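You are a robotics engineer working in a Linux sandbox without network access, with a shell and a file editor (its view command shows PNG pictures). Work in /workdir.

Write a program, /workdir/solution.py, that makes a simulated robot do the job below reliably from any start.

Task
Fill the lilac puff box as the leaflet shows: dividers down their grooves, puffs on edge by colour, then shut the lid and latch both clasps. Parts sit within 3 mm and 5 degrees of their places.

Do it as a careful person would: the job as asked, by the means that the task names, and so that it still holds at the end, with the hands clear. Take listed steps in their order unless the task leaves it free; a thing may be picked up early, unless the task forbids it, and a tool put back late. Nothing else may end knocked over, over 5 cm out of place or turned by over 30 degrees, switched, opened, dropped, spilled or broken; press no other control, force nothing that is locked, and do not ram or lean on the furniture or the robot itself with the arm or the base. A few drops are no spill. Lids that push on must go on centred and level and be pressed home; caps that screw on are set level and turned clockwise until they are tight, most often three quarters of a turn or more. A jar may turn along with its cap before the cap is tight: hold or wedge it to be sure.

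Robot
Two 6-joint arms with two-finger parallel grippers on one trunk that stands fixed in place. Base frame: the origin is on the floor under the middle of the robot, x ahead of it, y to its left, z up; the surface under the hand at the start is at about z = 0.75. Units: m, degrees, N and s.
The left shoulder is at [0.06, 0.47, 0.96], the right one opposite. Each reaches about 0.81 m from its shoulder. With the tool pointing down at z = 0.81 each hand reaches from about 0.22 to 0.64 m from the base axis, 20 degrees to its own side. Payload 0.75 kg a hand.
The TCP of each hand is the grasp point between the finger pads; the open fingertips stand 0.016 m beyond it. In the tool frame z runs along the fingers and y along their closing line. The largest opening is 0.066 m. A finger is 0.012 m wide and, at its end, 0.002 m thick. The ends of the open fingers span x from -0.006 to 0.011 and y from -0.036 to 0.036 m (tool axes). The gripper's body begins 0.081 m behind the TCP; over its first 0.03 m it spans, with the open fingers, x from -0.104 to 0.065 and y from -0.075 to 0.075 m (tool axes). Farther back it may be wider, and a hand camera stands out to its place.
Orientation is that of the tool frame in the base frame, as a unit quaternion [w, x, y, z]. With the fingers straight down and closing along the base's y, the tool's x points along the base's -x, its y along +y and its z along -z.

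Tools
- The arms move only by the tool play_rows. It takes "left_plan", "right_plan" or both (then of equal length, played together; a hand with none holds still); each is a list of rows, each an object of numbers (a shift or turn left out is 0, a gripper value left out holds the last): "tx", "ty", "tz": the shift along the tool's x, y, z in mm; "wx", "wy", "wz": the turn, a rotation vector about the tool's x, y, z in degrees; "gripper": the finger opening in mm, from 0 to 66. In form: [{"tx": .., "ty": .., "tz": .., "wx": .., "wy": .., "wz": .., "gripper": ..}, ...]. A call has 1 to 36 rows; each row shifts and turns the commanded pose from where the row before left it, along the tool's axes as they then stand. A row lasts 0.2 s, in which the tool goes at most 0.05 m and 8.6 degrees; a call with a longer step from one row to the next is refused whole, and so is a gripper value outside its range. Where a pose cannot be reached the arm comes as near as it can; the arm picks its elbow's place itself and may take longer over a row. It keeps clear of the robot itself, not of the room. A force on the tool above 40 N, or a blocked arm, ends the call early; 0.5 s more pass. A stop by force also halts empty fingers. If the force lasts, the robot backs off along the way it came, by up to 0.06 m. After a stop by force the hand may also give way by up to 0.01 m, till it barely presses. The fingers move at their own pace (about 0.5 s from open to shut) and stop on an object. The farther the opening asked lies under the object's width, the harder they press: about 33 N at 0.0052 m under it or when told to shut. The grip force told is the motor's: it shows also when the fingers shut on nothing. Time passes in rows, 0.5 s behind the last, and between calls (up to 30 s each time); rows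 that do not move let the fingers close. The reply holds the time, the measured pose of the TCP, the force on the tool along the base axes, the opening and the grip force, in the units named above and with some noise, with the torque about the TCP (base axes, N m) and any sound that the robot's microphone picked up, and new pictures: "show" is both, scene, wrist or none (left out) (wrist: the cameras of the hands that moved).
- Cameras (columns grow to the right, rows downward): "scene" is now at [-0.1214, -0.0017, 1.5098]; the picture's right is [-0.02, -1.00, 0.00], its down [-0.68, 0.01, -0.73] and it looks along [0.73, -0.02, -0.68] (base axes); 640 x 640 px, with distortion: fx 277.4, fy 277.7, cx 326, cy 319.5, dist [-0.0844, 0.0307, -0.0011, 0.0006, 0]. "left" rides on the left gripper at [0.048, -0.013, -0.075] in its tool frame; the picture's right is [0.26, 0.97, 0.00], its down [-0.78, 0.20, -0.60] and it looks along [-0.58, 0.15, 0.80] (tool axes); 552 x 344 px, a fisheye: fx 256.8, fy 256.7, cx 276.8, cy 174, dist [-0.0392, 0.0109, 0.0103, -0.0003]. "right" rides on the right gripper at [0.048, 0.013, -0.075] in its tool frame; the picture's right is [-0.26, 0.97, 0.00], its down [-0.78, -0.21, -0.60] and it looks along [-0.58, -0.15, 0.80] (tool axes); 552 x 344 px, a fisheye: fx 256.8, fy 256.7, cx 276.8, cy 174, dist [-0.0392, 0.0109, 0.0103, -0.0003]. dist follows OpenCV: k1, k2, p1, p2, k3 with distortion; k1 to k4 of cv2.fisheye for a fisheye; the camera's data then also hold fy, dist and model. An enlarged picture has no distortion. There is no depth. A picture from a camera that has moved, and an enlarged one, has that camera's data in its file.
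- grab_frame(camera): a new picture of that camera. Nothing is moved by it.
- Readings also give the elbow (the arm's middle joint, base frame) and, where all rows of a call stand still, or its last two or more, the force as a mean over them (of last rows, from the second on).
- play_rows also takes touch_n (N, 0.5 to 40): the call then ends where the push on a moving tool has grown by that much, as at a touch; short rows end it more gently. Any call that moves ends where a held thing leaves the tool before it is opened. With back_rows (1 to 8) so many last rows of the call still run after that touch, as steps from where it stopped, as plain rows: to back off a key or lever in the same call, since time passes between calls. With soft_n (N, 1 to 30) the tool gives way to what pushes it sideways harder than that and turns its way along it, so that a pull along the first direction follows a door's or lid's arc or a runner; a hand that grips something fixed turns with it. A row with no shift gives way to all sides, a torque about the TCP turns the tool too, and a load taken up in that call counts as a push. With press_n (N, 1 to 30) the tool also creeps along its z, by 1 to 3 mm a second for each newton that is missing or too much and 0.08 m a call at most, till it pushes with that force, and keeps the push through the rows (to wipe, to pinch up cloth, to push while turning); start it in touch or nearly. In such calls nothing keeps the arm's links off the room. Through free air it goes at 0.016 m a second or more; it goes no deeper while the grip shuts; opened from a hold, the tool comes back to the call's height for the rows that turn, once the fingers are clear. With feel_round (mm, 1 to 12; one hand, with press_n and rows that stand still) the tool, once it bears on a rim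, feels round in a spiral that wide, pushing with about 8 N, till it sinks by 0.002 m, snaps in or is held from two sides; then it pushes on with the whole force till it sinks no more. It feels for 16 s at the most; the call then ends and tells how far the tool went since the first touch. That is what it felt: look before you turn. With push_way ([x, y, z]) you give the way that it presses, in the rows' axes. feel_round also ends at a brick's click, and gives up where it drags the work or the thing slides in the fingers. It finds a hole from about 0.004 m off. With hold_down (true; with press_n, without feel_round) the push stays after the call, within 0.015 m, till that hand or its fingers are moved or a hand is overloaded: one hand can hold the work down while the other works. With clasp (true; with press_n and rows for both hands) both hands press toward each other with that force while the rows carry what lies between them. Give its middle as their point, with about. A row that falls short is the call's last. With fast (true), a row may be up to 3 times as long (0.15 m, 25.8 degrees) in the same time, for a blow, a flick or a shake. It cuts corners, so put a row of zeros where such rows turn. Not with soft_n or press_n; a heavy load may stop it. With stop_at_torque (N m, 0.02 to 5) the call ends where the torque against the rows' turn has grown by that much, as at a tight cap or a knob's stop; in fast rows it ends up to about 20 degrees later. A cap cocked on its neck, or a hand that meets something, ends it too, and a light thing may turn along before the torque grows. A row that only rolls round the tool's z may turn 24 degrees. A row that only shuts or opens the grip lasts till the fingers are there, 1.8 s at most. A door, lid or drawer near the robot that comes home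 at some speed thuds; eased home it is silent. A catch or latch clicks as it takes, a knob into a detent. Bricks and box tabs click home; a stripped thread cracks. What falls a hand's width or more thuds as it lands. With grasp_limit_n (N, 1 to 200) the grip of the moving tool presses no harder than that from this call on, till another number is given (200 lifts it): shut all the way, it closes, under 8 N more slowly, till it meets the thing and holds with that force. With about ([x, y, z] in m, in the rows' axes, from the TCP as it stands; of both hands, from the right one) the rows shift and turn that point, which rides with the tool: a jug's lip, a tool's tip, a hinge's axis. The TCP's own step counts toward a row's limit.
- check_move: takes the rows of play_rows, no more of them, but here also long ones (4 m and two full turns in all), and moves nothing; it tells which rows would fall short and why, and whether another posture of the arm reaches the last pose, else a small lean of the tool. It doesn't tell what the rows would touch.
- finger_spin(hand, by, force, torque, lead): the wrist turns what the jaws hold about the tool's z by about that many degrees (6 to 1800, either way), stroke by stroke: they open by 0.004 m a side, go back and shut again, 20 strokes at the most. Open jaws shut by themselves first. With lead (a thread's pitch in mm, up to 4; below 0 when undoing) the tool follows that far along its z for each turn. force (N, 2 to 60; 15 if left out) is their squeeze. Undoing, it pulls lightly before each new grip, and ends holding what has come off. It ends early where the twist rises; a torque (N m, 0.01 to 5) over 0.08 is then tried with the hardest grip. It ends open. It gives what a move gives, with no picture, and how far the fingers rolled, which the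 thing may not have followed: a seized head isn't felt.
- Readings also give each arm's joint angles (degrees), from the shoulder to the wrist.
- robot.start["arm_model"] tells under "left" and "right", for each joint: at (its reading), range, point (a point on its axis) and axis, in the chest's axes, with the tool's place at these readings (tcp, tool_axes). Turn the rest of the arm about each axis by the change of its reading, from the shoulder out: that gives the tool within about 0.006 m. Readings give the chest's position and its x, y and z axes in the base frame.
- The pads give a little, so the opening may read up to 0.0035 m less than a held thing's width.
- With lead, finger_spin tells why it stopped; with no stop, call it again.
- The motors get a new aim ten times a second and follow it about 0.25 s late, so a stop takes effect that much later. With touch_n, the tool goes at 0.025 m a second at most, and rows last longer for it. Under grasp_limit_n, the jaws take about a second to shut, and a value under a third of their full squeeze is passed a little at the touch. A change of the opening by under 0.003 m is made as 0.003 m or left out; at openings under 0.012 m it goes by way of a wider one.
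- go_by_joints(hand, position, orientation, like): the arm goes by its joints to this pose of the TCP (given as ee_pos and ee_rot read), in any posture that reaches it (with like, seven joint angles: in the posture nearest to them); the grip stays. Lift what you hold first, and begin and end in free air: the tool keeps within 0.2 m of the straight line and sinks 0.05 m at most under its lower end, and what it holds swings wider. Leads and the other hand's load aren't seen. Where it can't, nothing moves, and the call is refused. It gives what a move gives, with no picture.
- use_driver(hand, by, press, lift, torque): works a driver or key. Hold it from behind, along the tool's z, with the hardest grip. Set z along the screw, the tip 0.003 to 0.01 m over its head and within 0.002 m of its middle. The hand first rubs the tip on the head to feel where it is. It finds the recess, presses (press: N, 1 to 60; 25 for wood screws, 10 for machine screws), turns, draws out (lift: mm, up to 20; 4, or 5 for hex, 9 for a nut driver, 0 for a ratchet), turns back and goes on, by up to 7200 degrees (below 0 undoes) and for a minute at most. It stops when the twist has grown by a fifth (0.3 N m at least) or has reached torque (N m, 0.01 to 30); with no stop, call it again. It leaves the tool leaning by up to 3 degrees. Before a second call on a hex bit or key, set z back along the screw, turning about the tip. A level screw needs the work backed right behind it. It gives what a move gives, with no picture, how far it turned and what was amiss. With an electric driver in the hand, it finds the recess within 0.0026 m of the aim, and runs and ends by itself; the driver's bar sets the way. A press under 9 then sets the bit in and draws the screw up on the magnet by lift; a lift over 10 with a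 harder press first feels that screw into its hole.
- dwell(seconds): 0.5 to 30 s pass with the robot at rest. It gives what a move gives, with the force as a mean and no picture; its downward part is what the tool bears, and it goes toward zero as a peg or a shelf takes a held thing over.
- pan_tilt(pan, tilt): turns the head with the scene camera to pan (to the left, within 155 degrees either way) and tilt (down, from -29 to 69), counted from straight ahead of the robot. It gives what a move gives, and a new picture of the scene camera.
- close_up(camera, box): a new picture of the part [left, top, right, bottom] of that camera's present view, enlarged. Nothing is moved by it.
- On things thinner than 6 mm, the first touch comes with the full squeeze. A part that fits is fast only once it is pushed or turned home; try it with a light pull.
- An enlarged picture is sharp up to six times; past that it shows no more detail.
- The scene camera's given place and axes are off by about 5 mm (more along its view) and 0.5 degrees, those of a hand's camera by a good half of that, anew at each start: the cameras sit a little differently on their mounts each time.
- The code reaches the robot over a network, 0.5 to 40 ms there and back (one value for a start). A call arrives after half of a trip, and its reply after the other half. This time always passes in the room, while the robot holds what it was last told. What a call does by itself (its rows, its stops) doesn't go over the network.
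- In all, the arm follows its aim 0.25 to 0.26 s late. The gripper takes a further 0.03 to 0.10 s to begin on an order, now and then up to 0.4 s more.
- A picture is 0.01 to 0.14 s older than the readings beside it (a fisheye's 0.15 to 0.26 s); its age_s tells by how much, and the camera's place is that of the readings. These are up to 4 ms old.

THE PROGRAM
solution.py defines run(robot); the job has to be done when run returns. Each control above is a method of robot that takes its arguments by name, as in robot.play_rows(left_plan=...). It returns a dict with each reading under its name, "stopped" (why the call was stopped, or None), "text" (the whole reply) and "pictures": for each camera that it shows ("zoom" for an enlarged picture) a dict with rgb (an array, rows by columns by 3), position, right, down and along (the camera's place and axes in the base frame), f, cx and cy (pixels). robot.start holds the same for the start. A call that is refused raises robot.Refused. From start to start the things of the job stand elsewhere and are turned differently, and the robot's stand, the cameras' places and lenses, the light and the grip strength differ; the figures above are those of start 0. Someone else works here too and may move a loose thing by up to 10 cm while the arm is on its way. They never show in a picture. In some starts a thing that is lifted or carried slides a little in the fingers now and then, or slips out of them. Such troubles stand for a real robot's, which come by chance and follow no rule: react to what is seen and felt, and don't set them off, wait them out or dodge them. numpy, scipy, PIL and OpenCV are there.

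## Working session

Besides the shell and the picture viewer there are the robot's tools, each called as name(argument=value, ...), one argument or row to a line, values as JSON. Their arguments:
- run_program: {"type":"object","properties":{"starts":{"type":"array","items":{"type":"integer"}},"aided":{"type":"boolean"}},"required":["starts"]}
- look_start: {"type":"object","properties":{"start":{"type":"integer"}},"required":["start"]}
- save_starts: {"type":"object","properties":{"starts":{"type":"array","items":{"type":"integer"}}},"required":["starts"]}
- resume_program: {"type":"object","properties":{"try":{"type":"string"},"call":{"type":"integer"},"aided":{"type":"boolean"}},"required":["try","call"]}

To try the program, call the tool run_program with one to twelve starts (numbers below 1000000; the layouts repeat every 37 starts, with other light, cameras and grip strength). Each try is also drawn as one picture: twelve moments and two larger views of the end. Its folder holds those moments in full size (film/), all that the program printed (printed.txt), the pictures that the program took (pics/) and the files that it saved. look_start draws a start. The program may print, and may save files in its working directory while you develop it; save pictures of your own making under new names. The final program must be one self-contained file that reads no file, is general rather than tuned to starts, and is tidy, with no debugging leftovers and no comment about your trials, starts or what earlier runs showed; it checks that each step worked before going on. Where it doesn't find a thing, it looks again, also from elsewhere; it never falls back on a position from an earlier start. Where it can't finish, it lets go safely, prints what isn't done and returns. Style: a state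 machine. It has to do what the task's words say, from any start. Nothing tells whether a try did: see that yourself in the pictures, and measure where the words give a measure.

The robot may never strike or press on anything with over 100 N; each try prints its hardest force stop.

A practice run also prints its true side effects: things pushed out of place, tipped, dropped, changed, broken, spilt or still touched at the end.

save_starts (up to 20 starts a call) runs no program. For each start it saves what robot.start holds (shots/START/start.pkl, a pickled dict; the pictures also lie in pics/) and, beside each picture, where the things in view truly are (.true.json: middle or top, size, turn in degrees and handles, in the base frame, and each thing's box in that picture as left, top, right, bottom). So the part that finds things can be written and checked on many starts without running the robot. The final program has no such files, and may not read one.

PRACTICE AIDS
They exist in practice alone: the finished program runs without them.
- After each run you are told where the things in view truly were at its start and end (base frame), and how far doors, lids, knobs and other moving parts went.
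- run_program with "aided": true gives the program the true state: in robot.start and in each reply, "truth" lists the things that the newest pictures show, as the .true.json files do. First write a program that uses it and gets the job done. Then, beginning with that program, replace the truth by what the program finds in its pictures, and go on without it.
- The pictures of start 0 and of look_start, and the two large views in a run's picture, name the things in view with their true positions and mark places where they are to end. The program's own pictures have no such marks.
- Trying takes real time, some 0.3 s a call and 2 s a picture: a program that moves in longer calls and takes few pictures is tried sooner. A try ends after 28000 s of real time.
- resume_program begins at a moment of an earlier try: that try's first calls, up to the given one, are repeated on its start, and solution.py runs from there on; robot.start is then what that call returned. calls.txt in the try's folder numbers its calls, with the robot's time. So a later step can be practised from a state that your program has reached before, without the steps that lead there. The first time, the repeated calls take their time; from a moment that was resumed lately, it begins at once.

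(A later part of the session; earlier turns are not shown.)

```bash
cd /workdir && sed -n 450,900p src/job.py
```

```text
            arm.grip(0.028)
            raise Strayed(puff, place(), 'was missed by the fingers')
        self.goal, puff.placer, puff.tilt = k, placer.name, later
        puff.drift = (0.0001 if direct else 0.0006, -0.0004 * SIDE[placer.name])
        return self.carry_puff

    def carry_puff(self):
        """A puff goes in only where nothing can be in its way."""
        arm, partner = self.arm, self.box.puffs.get(self.goal ^ 1, np.eye(4))
        if arm.by_rim:
            return self.hand_over
        if not all(stray.laid for stray in self.strays):
            return self.lay_aside
        if self.doubts:
            return self.check_puffs
        if partner[1, 3] * (-1) ** self.goal > 0.0025 or partner[1, 1] < np.cos(np.radians(7)):
            return self.lay_aside
        return self.seat_puff if arm.part.placer == arm.name else self.hand_over

    def meeting(self, giver, taker, tilt):
        """The tool pose in which a puff is offered, and in that tool's frame the puff as the other hand will hold it."""
        side = SIDE[taker.name]
        if not giver.by_rim:
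            place = flat_pose(0.3, 0.06 * side, 0.98, 35 * side)
            offer = pinch(place @ turn('y', -MEETING_TILTS[0]), 0)
            return offer, pose((inv(offer) @ place @ turn('y', tilt - MEETING_TILTS[1]))[:3, :3], giver.held[:3, 3])
        ways = []
        for u in RANDOM.uniform(-1, 1, (12000, 8)):
            held = giver.held @ turn('y', 20 * u[0] + 180 * (u[1] > 0)) @ turn('z', 180 * (u[2] > 0))
            take = hand_at(flat_pose(0.36 + 0.06 * u[3], 0.1 * u[4], 1.0, 90 * u[5]) @ turn('x', 80 * u[6]), 60 * u[7])
            offer = take @ inv(pinch(held, tilt))
            giving, taking = offer[:3, 2], take[:3, 2]
            if giving[1] * side > 0.3 and giving[2] < 0.1 and taking @ (0, side, 1) < -0.7 and giving @ taking < 0.1:
                strain = giver.strain(offer, offer @ shift(z=-0.05)) + taker.strain(take, take @ shift(z=-0.1))
                rolls = sum(abs(inverse(arm.name, T)[5]) for arm, T in ((giver, offer), (taker, take)))
                ways.append((1000 * strain + rolls + 12 * max(giving @ taking, -0.5) + taking @ offer[:3, 0], offer, held))
        if not ways:
            raise Stuck('the hands find no way to meet')
        return min(ways, key=lambda way: way[0])[1:]

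    def hand_over(self):
        """A puff that has slid so far that the hands would get in each other's way is laid aside instead."""
        giver, taker, puff = self.arm, self.other(self.arm), self.arm.part
        side, tilt = SIDE[taker.name], puff.tilt * (puff.placer == taker.name)
        self.spend('handing over', 40)
        giver.rise(CRUISE)
        giver.inspect(giver.picture())
        offer, held = self.meeting(giver, taker, tilt)
        hands = hand_points(np.array([np.eye(4), pinch(held, tilt)]), (giver.width, 0.02))
        if not giver.by_rim and (giver.trust < 0.5 or np.linalg.norm(hands[0][:, None] - hands[1], axis=2).min() < 0.013):
            return self.lay_aside
        taker.rise(CRUISE)
        taker.grip(0.03)
        taker.travel(shift(0.3, 0.25 * side, 1.04) @ DOWN)
        giver.travel(offer)
        P, spin, opening = giver.tool @ giver.held, inv(giver.held) @ held, 0.066 if giver.by_rim else 0.03
        puff.covering = (giver.held @ form(puff, np.zeros(7)), giver.width) if giver.by_rim else None

        def short(distance):
            return pinch(P @ spin, tilt) @ shift(z=-distance)

        taker.travel(short(0.1), short(0.05))
        for distance, wide in ((0.015, OFFERED_ANYHOW if giver.by_rim else OFFERED), (0.0, None)):
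            P = taker.spot(puff, [P], taker.picture(), LOOSE, wide)
            if P is None:
                raise Trouble('the offered puff does not show')
            taker.glide(short(distance))
        taker.settle(short(0.0), 0.0015)
        if not taker.take(puff, P @ spin):
            raise Trouble('the fingers shut on no puff in the hand-over')
        giver.grip(opening)
        if giver.width < opening - 0.008:
            giver.grip(0.0)
            taker.release(0.03)
            raise Trouble('the fingers of one hand lie over those of the other')
        self.arm, giver.part = taker, None
        giver.travel(giver.tool @ shift(z=-0.05), shift(0.3, -0.4 * side, 1.0) @ DOWN)
        taker.inspect(taker.picture())
        return self.carry_puff

    def seat_puff(self):
        arm, puff = self.use(self.arm), self.arm.part

        def above(height):
            return self.place(self.goal) @ shift(z=height) @ inv(arm.held)

        view = self.approach(self.box, lambda: above(0.075))
        if arm.trust < 1 or (inv(arm.held) @ TIP)[2, 3] < 0.008:
            return self.lay_aside
        ribbon = puff.ribbon(view, inv(arm.mount) @ arm.held)
        log('    ribbon', ribbon)
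        if ribbon is not None:
            arm.held = arm.held @ turn('y', off_flat(ribbon))
            if arm.strain(above(0.06)) > 0.009:
                arm.held = arm.held @ turn('y', FACET)
        arm.glide(above(0.06), step=0.02)
        arm.glide(above(0.03))
        return self.drop_puff

    def drop_puff(self):
        """Lets go with the fingertips level with the dividers' tops."""
        arm, k, drift = self.arm, self.goal, self.arm.part.drift

        def goal():
            tips = apply(inv(arm.held) @ TIP, [(-0.005, 0, 0), (0.005, 0, 0)])[:, 2].min()
            drop = np.clip(RIM_HEIGHT - 0.002 - SEAT_HEIGHT - tips, 0.003, 0.013)
            return self.place(k) @ shift(-drift[0], -drift[1], drop) @ inv(arm.held)

        self.look(self.box, needed=False)
        arm.glide(goal())
        for _ in range(4):
            if arm.short_of(goal()) > 0.008:
                break
            arm.settle(goal(), 0.0008)
            arm.ease(STILL)
            self.look(self.box, needed=False)
            if arm.off_by(goal()) < 0.0011:
                break
        if np.linalg.norm((arm.tool @ arm.held - goal() @ arm.held)[:3, 3]) > 0.005:
            self.doubt_puffs(self.place(k), 0.02)
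            return self.lay_aside
        log('AT', arm.name, k, fmt(inv(self.place(k)) @ arm.tool @ arm.held))
        self.box.puffs[k] = np.eye(4)
        self.doubts.add(k)
        arm.release(0.017)
        arm.rise(0.09)
        arm.wait(1.5)
        self.measure_puffs(k, self.look(self.box))
        return self.choose

    def check_puffs(self):
        """Looks at puffs that may have moved; a hand that holds another one keeps it out of the view."""
        k = min(self.doubts)
        arm, tilt = easiest(self.arms, self.place(k))
        beside = shift(y=0.035 * SIDE[arm.name] * bool(self.use(arm).part))
        if not arm.part:
            arm.grip(0.03)
        self.measure_puffs(k, self.approach(self.box, lambda: hand_at(raised(self.place(k) @ beside, CRUISE), tilt)))
        return self.choose

    def measure_puffs(self, k, view):
        """Notes how the puffs of a compartment stand to their places; one that isn't there has strayed."""
        puffs = self.box.puffs
        for j in {k, k ^ 1} & set(puffs):
            puff, guesses = Puff(PLACES[j][0]), [puffs.pop(j)] + [shift(x) for x in (-0.011, 0.011, -0.02, 0.02)]
            seen = self.arm.spot(puff, [self.place(j) @ guess for guess in guesses], view, SEATED)
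            self.doubts.discard(j)
            if seen is None:
                self.strays.append(Strayed(puff, self.place(j) @ guesses[0], 'does not show in its place'))
            else:
                off = inv(self.place(j)) @ seen
                puffs[j] = shift(SIGHT_SLOPE * off[2, 3], 0, -off[2, 3]) @ off
            log('SEEN', self.arm.name, j, seen is not None and fmt(puffs[j]))

    def misplaced(self):
        """The puffs to set again; with each time that one was, it may come nearer to the leaflet's limit."""
        return [k for k, T in self.box.puffs.items() if T[1, 1] < np.cos(np.radians(3.8))
                or np.linalg.norm(T[:2, 3]) > min(PUFF_TOLERANCE + 0.0002 * self.attempts['setting puff %d' % k], 0.0027)]

    def lift_misplaced(self):
        """Takes a puff again by its faces; it stands on a flat now, and so it will come down as it is held."""
        box, k = self.box, self.misplaced()[0]
        self.spend('setting puff %d' % k, 10)
        arm, tilt = easiest([self.placer(k)], self.place(k))
        puff, P, side = Puff(PLACES[k][0]), box.puffs[k], (-1) ** k
        top = P[1, 3] + PUFF_GRIP * P[1, 2]
        log('CORRECT', k, fmt(P))

        def above(height, room):
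            """The grip, kept off the divider by some room."""
            return self.place(k) @ pinch(shift(P[0, 3], side * min(side * top, -room), height), tilt)

        self.use(arm).grip(0.0175)
        if (arm.tool @ TIP)[2, 3] > TABLE + 0.1 or apart(arm.tool @ TIP, self.place(k)) > 0.03:
            self.approach(box, lambda: above(0.07, 0))
        arm.glide(above(0.014, 0.0003))
        self.look(box, needed=False)
        arm.settle(above(0.014, 0.0003), 0.0008)
        self.doubt_puffs(self.place(k), 0.02)
        arm.glide(above(0.009, 0.0003), above(0.001, 0.0015), step=0.003)
        arm.settle(above(0.001, 0.0015), 0.0015, 2)
        log('    down', fmt(inv(self.place(k)) @ arm.tool @ TIP @ DOWN))
        del box.puffs[k]
        self.doubts.discard(k)
        blocked = (inv(self.place(k)) @ arm.tool @ TIP)[2, 3] > PUFF_GRIP + 0.004
        if blocked or not arm.take(puff, self.place(k) @ shift(P[0, 3]), LONE_PUFF):
            self.attempts['no room for puff %d' % k] += 1
            arm.grip(0.0175)
            raise Strayed(puff, self.place(k) @ P, 'leaves the fingers no room')
        self.goal, puff.placer, puff.tilt, puff.drift = k, arm.name, tilt, (0, 0)
        arm.glide(shift(z=0.012) @ arm.tool)
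        return self.drop_puff

    # ------------------------------------------------------------ states: parts that have strayed

    def lay_aside(self):
        """Puts a puff down, to be taken afresh when its turn comes."""
        puff = self.arm.part
        self.strays.append(Strayed(Puff(puff.colour), self.put_back(self.use(self.arm)), 'was laid aside', laid=True))
        return self.choose

    def view_of(self, place, half):
        """A picture of a place, by which the arm also takes its bearings from the nearest thing."""
        thing = min((self.box, self.rack, self.tray), key=lambda thing: apart(thing.pose, place))
        view = self.arm.picture_of(place, half)
        if thing.name in self.arm.offsets:
            self.arm.locate(thing, view)
        return view

    def peer(self, place, height):
        """Takes the hand's camera as nearly straight above a place as the arm allows."""
        arm = self.arm
        inward = unit((shoulder(arm.name) - place[:3, 3]) * [1, 1, 0])
        ways = []
        for yaw, tilt, short in product(range(-180, 180, 20), (-20, -5, 10), np.arange(0, 0.2, 0.015)):
            R = hand_at(turn('z', yaw), tilt)[:3, :3]
            T = pose(R, raised(place, height)[:3, 3] + short * inward - R @ arm.mount[:3, 3])
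            ways.append((1000 * arm.strain(T) + 100 * short + inverse(arm.name, T)[5] ** 2, T))
        arm.travel(min(ways, key=lambda way: way[0])[1])

    def patches(self, part, view, camera, place):
        """Where a part's colour shows in a picture, nearest to a place first; known puffs don't count."""
        for colour, P in self.known_puffs():
            if colour == part.colour:
                part.blank(view, inv(camera) @ P)
        return sorted(part.patches(view, camera), key=lambda T: apart(T, place))

    def sight(self, stray, half, wide):
        """Updates the place of a stray from a picture, sought anywhere in it or only nearby; tells whether it showed."""
        arm, part = self.arm, stray.part
        view, camera = self.view_of(stray.place, half), arm.tool @ arm.mount
        guesses = [sighted(camera[:3, 3], patch @ stance, floor + part.height(stance))
                   for patch in self.patches(part, view, camera, stray.place)[:3]
                   for stance in part.stances for floor in (0.003, 0.02, 0.05)]
        seen = arm.spot(part, guesses if wide is ANYHOW else [stray.place], view, FALLEN, wide)
        if seen is not None:
            resting = self.box.floor(seen[:3, 3]) + part.height(seen)
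            stray.place = seen if seen[2, 3] - TABLE > resting + 0.006 else sighted(camera[:3, 3], seen, resting)
        log('    stray', seen is not None and fmt(inv(self.box.pose) @ stray.place), seen is not None and self.box.pose[:3, :3].T @ seen[:3, 1])
        return seen is not None

    def find_stray(self):
        """Looks down on where a part was last known, from high up and then from nearer."""
        stray = self.strays[0]
        part = stray.part = Puff(stray.part.colour)
        self.spend('fetching back a ' + part.name, 14)
        for height, half in ((0.29, 0.9), (0.23, 0.6)):
            arm = self.use(min(self.arms, key=lambda arm: apart(pose(p=shoulder(arm.name)), stray.place)))
            arm.rise(CRUISE)
            arm.grip(0.066)
            self.peer(stray.place, height)
            if not self.sight(stray, half, ANYHOW):
                return self.scan_table
        k = min(self.free_places(part.colour), key=lambda k: apart(self.place(k), stray.place))
        off = inv(self.place(k)) @ stray.place
        near = np.all(np.abs(off[:3, 3] - (0, -0.003 * (-1) ** k, 0)) < (0.022, 0.006, 0.006))
        if near and abs(off[1, 1]) > 0.98 and not self.attempts['no room for puff %d' % k]:
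            self.box.puffs[k] = shift(*off[:2, 3])
            self.doubts.add(k)
            self.strays.pop(0)
            return self.choose
        return self.pick_stray

    def scan_table(self):
        """Seeks a stray's colour with the head camera, first where there was none at the start."""
        stray, before = self.strays[0], self.first_scene
        view = self.head_picture(self.spend('seeking a ' + stray.part.name, 7) - 1)
        stray.laid = False
        stray.searched.append(stray.place)
        spent = stray.searched + [P for colour, P in self.known_puffs() if colour == stray.part.colour]
        fresh = [T for T in self.patches(stray.part, view, view.T, stray.searched[0]) if all(apart(T, P) > 0.025 for P in spent)]
        fresh.sort(key=lambda T: apart(T, self.tray.pose) > 0.13 and bool(sample(stray.part.colouring(before), before.project([[T[:3, 3]]])) > 0.5))
        log('    scan', [fmt(T) for T in fresh])
        stray.place = fresh[0] if fresh else shift(*RANDOM.normal(size=2) * 0.05) @ stray.searched[0]
        self.strays.append(self.strays.pop(0))
        return self.choose

    def room(self, points, place):
        """How far points near a place are from the table and from all that is on it; foam gives a little."""
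        gaps = [points[..., 2] - TABLE] + [thing.gap(apply(inv(thing.pose), points), (inv(thing.pose) @ place)[:3, 3])
                                           for thing in (self.box, self.rack, self.tray) if apart(thing.pose, place) < 0.3]
        gaps += [Puff.gap(apply(inv(P), points)) + 0.0015 for _, P in self.known_puffs() if apart(P, place) < 0.09]
        return np.min(gaps, 0)

    def best_grip(self, arm, part, place, like=None):
        """The opening and the tool's poses that take a part with the most room round the fingers, if possible like another pose."""
        def lack(gaps):
            return np.maximum(2.5 - 1000 * gaps.min(1), 0) ** 2

        def ranked(kind, u):
            u = u[:, kind(place, u)[2][:, 2, 2] < -0.65]
            openings, entries, goals, poor = kind(place, u)
            coming, there = hand_points(entries, openings), hand_points(goals, openings)
            cost = poor[:, 0] + 8 * (1 + goals[:, 2, 2]) + 0.7 * lack(part.gap(apply(inv(place), coming)))
            cost += lack(np.minimum(self.room(coming, place), self.room(there, place)))
            if like is not None:
                cost += 3 * (3 - np.sum(goals[:, :3, :3] * like[:3, :3], (1, 2)))
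            ways = [(cost[n] + 1000 * arm.strain(goals[n], goals[n] @ shift(z=-0.09)) + 0.4 * inverse(arm.name, goals[n])[5] ** 2,
                     u[:, n], openings[n, 0], entries[n], goals[n]) for n in np.argsort(cost)[:400]]
            return sorted(ways, key=lambda way: way[0])[:15]

        best = []
        for kind in (part.by_faces, part.by_rim):
            ways = ranked(kind, RANDOM.uniform(-1, 1, (7, 3000, 1)))
            for spread in (0.25, 0.1) * bool(ways):
                u = np.repeat(np.stack([way[1] for way in ways], 1), 40, 1)
                ways = ranked(kind, np.clip(u + spread * RANDOM.normal(size=u.shape) * RANDOM.random((1, u.shape[1], 1)), -1, 1))
            best += ways[:1]
        best = min(best, key=lambda way: way[0])
        log('    grip %.1f %.1f' % (best[0], 1000 * best[2]), fmt(inv(self.box.pose) @ best[4] @ TIP @ DOWN), 'entry', 1000 * (inv(best[4]) @ best[3])[:3, 3])
        return best[2:]

    def pick_stray(self):
        """Plans a grip, looks again from just before it, and plans anew if that shows the part otherwise."""
        stray, arm, goal = self.strays[0], self.arm, None
        puff, k = stray.part, self.free_places(stray.part.colour)[0]
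        for _ in range(3):
            planned = stray.place
            opening, entry, goal = self.best_grip(arm, puff, planned, goal)
            high = entry @ shift(z=-0.08)
            arm.rise(CRUISE)
            arm.grip(opening)
            arm.travel(raised(high, max(CRUISE + 0.016, high[2, 3] - TABLE)))
            arm.glide(high, entry @ shift(z=-0.03), step=0.02)
            self.sight(stray, 0.8, NEARLY)
            if np.linalg.norm((stray.place - planned)[:3, 3]) < 0.003 and abs(stray.place[:3, 1] @ planned[:3, 1]) > 0.99:
                break
        entry, goal = (pose(p=(stray.place - planned)[:3, 3]) @ T for T in (entry, goal))
        arm.settle(entry @ shift(z=-0.03), 0.0015, 2)
        self.doubt_puffs(stray.place, 0.05)
        arm.glide(entry, goal, step=0.006)
        arm.settle(goal, 0.001, 2)
        log('    reached', fmt(inv(goal) @ arm.tool))
        self.goal, puff.placer, puff.drift = k, self.placer(k).name, (0.0003, 0)
        puff.tilt = easiest([self.placer(k)], self.place(k))[1]
        upright = pose((arm.tool @ DOWN @ turn('y', puff.tilt))[:3, :3], stray.place[:3, 3])
        taken = arm.take_by_rim(puff, stray.place) if opening > WIDE else arm.take(puff, upright, LONE_PUFF)
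        log('    width', arm.width)
        stray.laid = False
        if taken:
            self.strays.pop(0)
        else:
            arm.grip(opening)
        arm.glide(arm.tool @ shift(z=-0.06))
        if taken and arm.by_rim:
            arm.rise(CRUISE)
            seen = arm.spot(puff, [arm.tool @ arm.held @ turn('x', a) for a in (0, -20, 20, -40, 40)], arm.picture(), FALLEN)
            arm.held = arm.held if seen is None else inv(arm.tool) @ seen
        return self.choose

    # ------------------------------------------------------------ states: lid and clasps

    def lid_sweep(self, arm, tilt, first, last):
        """Tool poses that go down beside the open lid's end, under it, and with it over its top."""
        side = SIDE[arm.name]
        angles = np.array([165, 150, 130, 110, 90, 75, 60, 45, 30])
        clear = np.interp(angles, (30, 60, 130), (0.01, 0.014, 0.018))
        points = [(0.12, 0.165, 0.12), (0.12, 0.16, 0.06), (0.12, 0.155, 0.03), (0.12, 0.117, 0.03)]
        points += [apply(lid_pose(a), (-0.017, 0.117, 0.0692 + c)) for a, c in zip(angles, clear)]
        headings = np.interp([180] * 4 + list(angles), (60, 150), (last, first))
        return [hand_at(self.box.pose @ flat_pose(x, side * y, z, side * h), tilt) for (x, y, z), h in zip(points, headings)]

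    def shut_lid(self):
        """Lifts the lid by its end with the shut fingers and carries it over its top."""
        box = self.box
        self.spend('shutting the lid', 4)

        def cost(way):
            arm, tilt, first, last = way
            unusual = (58 - tilt) / 2 + ((first + 62) / 12) ** 2 + ((last + 80) / 15) ** 2 + 3 * (arm is self.right)
            return unusual + 1000 * arm.strain(*self.lid_sweep(*way))

        way = min(product(self.arms, (58, 52), range(-94, -37, 8), (-70, -80, -92, -102)), key=cost)
        log('LID', way[0].name, way[1:], cost(way))
        arm, end = self.use(way[0]), shift(0.03, 0.09 * SIDE[way[0].name], CRUISE)
        arm.grip(0.0, grasp_limit_n=200)
        self.approach(box, lambda: hand_at(box.pose @ end, easiest([arm], box.pose @ end)[1]))
        arm.travel(*self.lid_sweep(*way)[:2])
        self.look(box, needed=False)
        for T in self.lid_sweep(*way)[2:]:
            arm.glide(T)
        box.lid = 0
        arm.rise(0.16)
        return self.latch

    def latch(self):
        """Looks at a clasp and, while it stands out, swings it in with the near fingertip, above its lip where that can't jam."""
        box = self.box
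        k = min(set(range(len(CLASPS))) - box.latched)
        arm, lean = latching(self.arms, box.pose, k)[1:]
        log('LATCH', k, arm.name, lean, latching(self.arms, box.pose, k)[0])

        def at(x, z):
            return straddle(box.pose, k, arm, lean, x, z)

        self.use(arm).rise(0.13)
        arm.head_for(box)
        arm.grip(0.066, grasp_limit_n=200)
        arm.travel(at(-0.069, 0.116))
        view = arm.picture()
        out = box.clasp_front(view, arm.tool @ arm.mount, CLASPS[k]) if arm.locate(box, view, wide=True) else None
        log('    front', out)
        if out is None:
            box.lid = 0 if self.attempts['latching clasp 0'] else 180.0
            raise Trouble('no clasp shows at the front of the box')
        if out < LATCHED:
            box.latched.add(k)
            return self.choose
        press = min(21 + 3 * self.spend('latching clasp %d' % k, 5), 30)
        arm.grip(STRADDLE)
        arm.glide(at(-0.067, 0.076), step=0.02)
        self.look(box, needed=False)
        arm.settle(at(-0.067, 0.076), 0.0015, 2)
        arm.glide(at(-0.066, 0.064), at(-0.061, 0.054), step=0.003)
        self.squeeze_clasp(arm, press)
        arm.grip(0.066, grasp_limit_n=200)
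        return self.latch

    def squeeze_clasp(self, arm, press):
        """Holds the lid down with the far finger and squeezes until the clasp clicks."""
        way = unit(unit((shoulder(arm.name) - arm.tool[:3, 3]) * [1, 1, 0]) * 0.25 + self.box.pose[:3, 0] * 0.1 - [0, 0, 1])
        tips = apply(arm.tool @ TIP, [(0, s * STRADDLE / 2, 0) for s in (-1, 1)])
        pivot = pose(self.box.pose[:3, :3], tips[tips[:, 2].argmax()])
        roll = row_of(inv(arm.tool) @ pivot @ turn('y', -1.1) @ inv(pivot) @ arm.tool)
        opening, arm.clicks = STRADDLE, 0
        with suppress(Trouble):
            arm.send([STILL] * 10, press_n=press, push_way=list(way @ arm.tool[:3, :3]))
            while not arm.clicks and opening > max(arm.width - 0.011, 0.044):
                opening -= 0.003
                arm.send([dict(roll, gripper=1000 * opening), STILL])
        with suppress(Trouble):
            for limit in (8, 2):
                arm.send([STILL] * 3, grasp_limit_n=limit)
            height = arm.tool[2, 3]
            for _ in range(5):
                arm.send([row_of(pose(p=-0.003 * way @ arm.tool[:3, :3]))] * 4)
                if arm.tool[2, 3] > height + 0.003:
                    break
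        arm.lose_track()


def run(robot):
    Job(robot).run()
```

```bash
cd /workdir && cat src/log.py src/p8.py rec.sh; cat t66.py; cat r65.sh
```

```text
# ======== dev logging layer
import pickle,traceback
np.set_printoptions(precision=2,suppress=True,linewidth=200)
LOG=[];LAST={}
def fmt(T): v=to_vec(T);return '%s %s'%((v[:3]*1000).round(1),np.degrees(v[3:]).round(1))
_print=print
def print(*a):
    LAST['lines']=LAST.get('lines',0)+1
    if LAST['lines']==20000: raise SystemError('too many lines')
    s=' '.join(map(str,a));open('out.txt','a').write(s+'\n')
    if s.startswith(('Trouble','Giving','Not done','Done','EXC','ROOM','DROP')): _print(s)
log=print
_fi=Fit.__init__
def _fit(self,*a,**k): _fi(self,*a,**k);LAST['fit']=self;LAST.get('fits',[]).append(self)
Fit.__init__=_fit
def _entry(a,v):
    if not hasattr(v,'no'):
        v.no=len(LOG);v.im=np.clip(v.rgb[:,:,::-1]*(190/v.white.max()),0,255).astype(np.uint8).copy()
        LOG.append(dict(arm=a.name,state=LAST.get('state'),jpg=cv2.imencode('.jpg',v.rgb,[1,97,cv2.IMWRITE_JPEG_SAMPLING_FACTOR,cv2.IMWRITE_JPEG_SAMPLING_FACTOR_444])[1],cast=v.cast,f=v.f,c=v.c,tool=a.tool,mount=a.mount,q=a.q,base=a.base,offset=a.offset,width=a.width,part=a.part and a.part.name,held0=a.held,poses={t.name:t.pose for t in LAST['things']},dividers=set(LAST['things'][0].dividers),lid=LAST['things'][0].lid))
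    return LOG[v.no]
def _mark(v,col):
    f=LAST['fit']
    for p,k in zip(v.pixels(apply(f.T,f.found[:,:3])),f.met):
        if abs(p).max()<3000: cv2.circle(v.im,(int(p[0]*16),int(p[1]*16)),14,col if k else (0,0,255),-1,cv2.LINE_AA,4)
    cv2.imwrite('d%03d.jpg'%v.no,v.im)
_loc=Arm.locate
def _locate(a,th,v,**k):
    e=_entry(a,v);ok=_loc(a,th,v,**k);f=LAST['fit'];e.update(T=f.T,thing=th.name,pose=th.pose,tool1=a.tool,ok=ok);_mark(v,(0,160,0))
    print('  %d'%v.no,a.name[0],th.name,'ok' if ok else 'NO',k or '','s %.2f n %d'%(f.share,f.count),'moved',(f.x[6:]*[1000,1000,57]).round(1),'tip',fmt(inv(th.pose)@a.tool@TIP@DOWN));return ok
Arm.locate=_locate
_ins=Arm.inspect
def _inspect(a,v):
    e=_entry(a,v);h=a.held;_ins(a,v);ok=a.trust==1;f=LAST['fit'];e['held']=a.held;_mark(v,(255,100,0))
    print('  %d    held'%v.no,'ok' if ok else 'NO %.2f'%a.trust,'s %.2f n %d'%(f.share,f.count),'by',fmt(inv(h)@a.held),'at',fmt(inv(LAST['things'][0].pose)@a.tool@a.held));return ok
Arm.inspect=_inspect
_sp=Arm.spot
def _spot(a,part,guesses,v,*r,**k):
    e=_entry(a,v);LAST['fits']=[];T=_sp(a,part,guesses,v,*r,**k);fits=LAST.pop('fits')
    if not fits: print('  %d    spot'%v.no,'no guess');cv2.imwrite('d%03d.jpg'%v.no,v.im);return T
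    f=LAST['fit']=max(fits,key=lambda f:f.share*(f.count>=15));e.setdefault('spots',[]).append((part.name,guesses[0],T));_mark(v,(255,0,255))
    print('  %d    spot'%v.no,part.name,'s %.2f n %d'%(f.share,f.count),T is not None and fmt(inv(guesses[0])@T));return T
Arm.spot=_spot
def _snap(job):
    d={k:v for k,v in job.__dict__.items() if k not in('robot','arms','left','right','arm','scene','first_scene')}
    d['armstate']={a.name:{k:v for k,v in a.__dict__.items() if k not in('robot','reply','lens')} for a in job.arms};d['armname']=getattr(job,'arm',job.left).name
    return d
def _plain(o):
    if isinstance(o,np.ndarray): return ('nd',o.round(6).tolist())
    if isinstance(o,(np.floating,np.integer,np.bool_)): return o.item()
    if isinstance(o,Counter): return ('counter',dict(o))
    if isinstance(o,dict): return {k:_plain(v) for k,v in o.items()}
    if isinstance(o,list): return [_plain(v) for v in o]
    if isinstance(o,(Box,Rack,Tray,Puff,Divider,Strayed)): return ('obj',type(o).__name__,{k:_plain(v) for k,v in o.__dict__.items() if k not in('rim','lid_rim','ribs')})
    return o
def _unplain(o):
    if isinstance(o,tuple) and o and o[0]=='nd': return np.array(o[1])
    if isinstance(o,tuple) and o and o[0]=='counter': return Counter(o[1])
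    if isinstance(o,tuple) and o and o[0]=='obj':
        c=globals()[o[1]];x=c() if c in(Box,Rack,Tray) else c.__new__(c);x.__dict__.update(_unplain(o[2]));return x
    if isinstance(o,dict): return {k:_unplain(v) for k,v in o.items()}
    if isinstance(o,list): return [_unplain(v) for v in o]
    return o
class _Count:
    def __init__(s,r,n): s.r=r;s.n=n;s.Refused=r.Refused;s.start=r.start;s.clock=0
    def __getattr__(s,k):
        f=getattr(s.r,k)
        def g(**kw):
            s.n+=1;r=f(**kw);s.clock=r.get('clock',s.clock)
            if r.get('truth'): LAST['truth']=r['truth']
            if r.get('heard'): print('  heard',r['heard'])
            if r.get('stopped'): print('  stopped',r['stopped'])
            return r
        return g
def _wrap(name):
    f=getattr(Job,name)
    def g(job):
        LAST['state']=name;r=job.robot;LAST['n']=LAST.get('n',0)+1
        if LAST['n']>700: raise SystemError('too many states')
        if name!='choose': print('STATE',name,'call',r.n,'t %.0f'%r.clock,'goal',job.goal)
        if name in('shut_lid','latch','finish'): trace(r,name)
        open('states.txt','a').write(repr((r.n,name,_plain(_snap(job))))+'\n')
        return f(job)
    setattr(Job,name,g)
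for _n in 'regroup make_room check_divider check_puffs begin survey choose finish fetch_divider seat_divider fetch_puff hand_over seat_puff drop_puff lift_misplaced shut_lid latch find_stray scan_table pick_stray lay_aside'.split():
    if hasattr(Job,_n): _wrap(_n)
_fot=find_on_table
def find_on_table(v,t,o):
    T=_fot(v,t,o);cv2.imwrite('s%03d.jpg'%len(LOG),np.clip(v.rgb[:,:,::-1]*(190/v.white.max()),0,255).astype(np.uint8));print('  survey',t.name,T is not None and fmt(T));return T
def _score(robot):
    t=robot.grab_frame(camera='scene')['truth'];t=t['things'] if isinstance(t,dict) else t
    d=np.array([x['centre'] for x in t if x['name']=='divider']);b=[x for x in t if 'box' in x['name']][0]
    B=flat_pose(*b['centre'][:2],0.781,b['yaw']+90)@shift(0.0021)
    if len(d)==5 and abs(apply(inv(B),d)[:,0]).max()<0.003:
        e=apply(inv(B),d);e=e[np.argsort(-e[:,1])];print('TRUE mean of dividers',e.mean(0)*1000);B=B@flat_pose(e[:,0].mean()/3,e[:,1].mean()/2,0,-np.degrees(np.polyfit(e[:,1],e[:,0],1)[0]))
    o=[]
    for x in t:
        p=apply(inv(B),x['centre'])
        if x['name']=='divider': k=np.argmin(abs(p[1]-np.array(GROOVES)));e=p-[0,GROOVES[k],0];n='D%d'%k
        elif 'cushion' in x['name']: k=min((i for i in range(12) if PLACES[i][0] in x['name']),key=lambda i:abs(p[1]-PLACES[i][1]));e=p-[0,PLACES[k][1],0];n='P%d'%k
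        else: continue
        o.append((np.linalg.norm(e)*1000,n,e*1000,(x['yaw']-yaw_of(B)+45)%90-45,x['tilt']))
    for r in sorted(o,key=lambda r:(r[1][0],int(r[1][1:]))): print('TRUE',r[1],r[2].round(1),'%.0f'%r[3],r[4])
    print('Done score: n %d worst'%len(o),' '.join('%s %.1f'%(r[1],r[0]) for r in sorted(o,key=lambda r:-r[0])[:3]),'yaw %.0f'%max(abs(r[3]) for r in o))
def trace(robot,tag=''):
    if 'truth' not in LAST and 'truth' not in robot.start: return
    t=robot.grab_frame(camera='scene')['truth'];t=t['things'] if isinstance(t,dict) else t
    d=np.array([x['centre'] for x in t if x['name']=='divider']);b=[x for x in t if 'box' in x['name']]
    if not b: return print('TRACE',tag,'box hidden')
    b=b[0];B=flat_pose(*b['centre'][:2],0.781,b['yaw']+90)@shift(0.0021)
    P=np.array([x['centre'] for x in t if 'cushion' in x['name']]);o=''
    e=apply(inv(B),d) if len(d) else []
    if len(e)>2 and abs(e[:,0]).max()<0.005:
        B=B@flat_pose(0,0,0,-np.degrees(np.polyfit(e[:,1],e[:,0],1)[0]));P=apply(inv(B),P);P=P[np.argsort(-P[:,1])]
        o='div %.1f puffs %s mean %.1f'%(1000*e[:,0].mean(),' '.join('%.0f'%x for x in 1000*P[:,0]),1000*P[:,0].mean())
    print('TRACE',tag,'box',(np.array(b['centre'])*1000).round(),'%.1f'%yaw_of(B),'tilt',b['tilt'],o)
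def tips(arm,tag=''):
    T=inv(LAST['things'][0].pose)@arm.tool;w=arm.width/2
    t=apply(T,[(0.0038,w,0.0164),(0.0038,-w,0.0164)]);t=t[np.argsort(t[:,0])]
    print('   ',tag,'near',(t[0]*1000).round(1),'far',(t[1]*1000).round(1),'al %.1f'%np.degrees(np.arctan2(t[1,2]-t[0,2],t[1,0]-t[0,0])),'w %.1f'%(arm.width*1000),arm.reply[arm.name+'_gripper_force'],'F',(LAST['things'][0].pose[:3,:3].T@arm.force).round(1))
_send=Arm.send
def _sendlog(a,rows,**k):
    try: _send(a,rows,**k)
    finally:
        if LAST.get('state')=='latch' and (a.tool@TIP)[2,3]<TABLE+0.09: tips(a,str(rows[0].get('gripper','P' if 'press_n' in k else ''))[:4])
        if LAST.get('state')=='latch' and (a.tool@TIP)[2,3]<TABLE+0.075:
            open('press.txt','a').write(repr((a.name,rows,{x:(list(map(float,y)) if x=='push_way' else y) for x,y in k.items()},a.q.tolist(),a.force.tolist(),a.reply[a.name+'_ft_torque']))+'\n')
            if globals().get('TRACE'): trace(a.robot)
Arm.send=_sendlog
def run(robot):
    R=globals().get('RESUME');robot=_Count(robot,R[0] if R else 0)
    if R: robot.start=dict(robot.dwell(seconds=0.5),pictures={n:robot.grab_frame(camera=n)['pictures'][n] for n in SIDE})
    job=Job(robot)
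    if R:
        d=_unplain(R[2])
        for a in job.arms:
            q,w=a.q,a.width;a.__dict__.update(d['armstate'][a.name]);a.q,a.width=q,w
            if a.cast is not None: a.cast=np.float32(a.cast)
        job.arm=getattr(job,d.pop('armname'));d.pop('armstate');job.__dict__.update(d);job.begin=getattr(job,R[1])
    LAST['things']=(job.box,job.rack,job.tray)
    try:
        if 'probe' in globals(): probe(job)
        else: job.run()
    except Exception: print('EXC',traceback.format_exc())
    finally:
        if 'truth' in robot.start or 'truth' in LAST: _score(robot)
        print('END t %.0f'%robot.clock,'box',job.box.pose is not None and fmt(job.box.pose));pickle.dump(LOG,open('log.pkl','wb'))

# dev: the fingers open by themselves now and then
def truth_now(robot):
    t=robot.grab_frame(camera='scene').get('truth',[]);return t['things'] if isinstance(t,dict) else t
def tell(robot,name,tag):
    B=LAST['things'][0].pose
    c=[x for x in truth_now(robot) if (x['name']=='divider' if name=='divider' else 'cushion' in x['name'] and name.split()[0] in x['name'])]
    print('   ',tag,name,[(tuple((apply(inv(B),x['centre'])*1000).round().astype(int).tolist()),round(x['yaw']-yaw_of(B)),x['tilt']) for x in c])
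_send2=Arm.send
def _sendslip(a,rows,**k):
    if 'rng' not in LAST: LAST['rng']=np.random.default_rng(int(abs(a.robot.start['right_ee_pos'][0])*1e4)+SEED);LAST['drops']=0
    rng=LAST['rng']
    if a.part is not None and isinstance(a.part,DROP_KINDS) and LAST['state'] in DROP_STATES:
        if not hasattr(a.part,'fuse'): a.part.fuse=int(rng.integers(2,FUSE)) if rng.random()<DROP_P and LAST['drops']<MAX_DROPS else 10**6
        moving=[i for i,r in enumerate(rows) if 'wx' in r]
        if len(rows)>3 and a.part.fuse<len(moving) and not k and not any('gripper' in r for r in rows) and not (LAST['state']=='hand_over' and all(x.part for x in LAST['job'].arms)):
            n=min(moving[a.part.fuse],32);a.part.fuse=10**6;LAST['drops']+=1
            rows=[dict(r) for r in (rows+[STILL]*3)[:n+3]];rows[n]['gripper']=min(66,1000*a.width+16);name=a.part.name
            a.robot.play_rows(**{a.name+'_plan':rows});a.robot.play_rows(**{a.name+'_plan':[{'gripper':0},STILL,STILL]})
            a.wait(1.0);a.lose_track();print('DROP',name,'in',LAST['state'],a.name,'at',fmt(inv(LAST['things'][0].pose)@a.tool@a.held));tell(a.robot,name,'lies')
            a.check_hold();return
        a.part.fuse-=min(len(moving),a.part.fuse)
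    _send2(a,rows,**k)
Arm.send=_sendslip
_ji=Job.__init__
def _init(j,r): _ji(j,r);LAST['job']=j
Job.__init__=_init
_ps=Job.pick_stray
def _pick(j):
    name=j.strays[0].part.name;tell(j.robot,name,'before');r=_ps(j);tell(j.robot,name,'after');return r
Job.pick_stray=_pick
SEED=1;DROP_KINDS=(Puff,);DROP_P=0.4;FUSE=20;MAX_DROPS=4;DROP_STATES=('seat_puff',)
#!/bin/bash
# recovery digest of a run
grep -n "DROP\|lies\|Trouble\|stray \|grip \|before\|after\|reached\|width\|scan\|Giving\|STATE \(hand_over\|lay_aside\|lift_mis\)\|heard thud\|EXC" runs/$1/out.txt | awk -v a=${2:-0} -v b=${3:-99999} -F: '$1>=a && $1<=b' | cut -c1-${4:-150}
from t65 import *
def judge(v,part,g,sig,reach):
    f=Fit(v,part.edges,lambda x:inv(v.T)@g@from_vec(x),sig,reach);T=g@from_vec(f.x)
    t=sample(v.off,v.project(apply(T,INNER))[None])[0];t=t[np.isfinite(t)]
    plain=min(np.mean(t<0.15)/0.7,1) if len(t) else 1
    n=len(f.found);q=(np.sum(f.met*np.sqrt(f.found[:,7]))*plain+0.5*max(50-n,0))/max(n,50)
    return q,T
WIDE_=np.r_[0.005,0.004,0.005,np.radians([7,7,7])]
def seek2(views,slots,known,rack):
    part=Loose();part.rack=rack;R=[]
    for v in views: v.off=np.linalg.norm(v.tint,axis=2).astype(np.float32)
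    S=[P@shift(z=0.046*abs(np.sin(np.radians(a))))@turn('y',a) for P in slots for a in(0,-12,12)]
    for v in views:
        for g in outlines(v)+S:
            q,T=judge(v,part,g,WIDE_,10)
            if q>0.55:
                qs=[]
                for u in [u for u in views if u is not v]+[v]:
                    q,T=judge(u,part,T,WIDE_/2.5,6);qs.append(q)
                low=apply(T,CORNERS)[:,2].min()-TABLE
                if low>-0.012 and all(np.linalg.norm(T[:3,3]-k)>0.014 for k in known): R.append((np.mean(qs),T,qs))
    return sorted(R,key=lambda r:-r[0])
if __name__=='__main__':
  for n in map(int,sys.argv[1:]):
    c=CASES[n];views,known=case(c);t=time.time()
    R=seek2(views,slots_of(c),[P[:3,3] for P in known]+[x['centre'] for x in c['known']],c['e'][1]['poses1']['rack'])
    err=lambda T:min(np.linalg.norm(T[:3,3]-x['centre']) for x in c['odd'])*1000
    good=[r for r in R if err(r[1])<16];bad=[r for r in R if err(r[1])>=16]
    o='true %.2f false %.2f'%(good[0][0] if good else 0,bad[0][0] if bad else 0)+(' (e%2.0f ny %.2f)'%(err(good[0][1]),abs(good[0][1][2,1])) if good else '')+(' [e%2.0f]'%err(bad[0][1]) if bad else '')
    if R: show(views,R[0][1],'v/k%02d.jpg'%n)
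    print('%2d'%n,'OK ' if R and err(R[0][1])<16 else 'BAD',o,'%.0fs'%(time.time()-t),flush=True)
(python $1 $(seq 0 20) > v/a.txt 2>&1 & python $1 $(seq 21 41) > v/b.txt 2>&1; wait); cat v/a.txt v/b.txt; cat v/a.txt v/b.txt | grep -c OK
```

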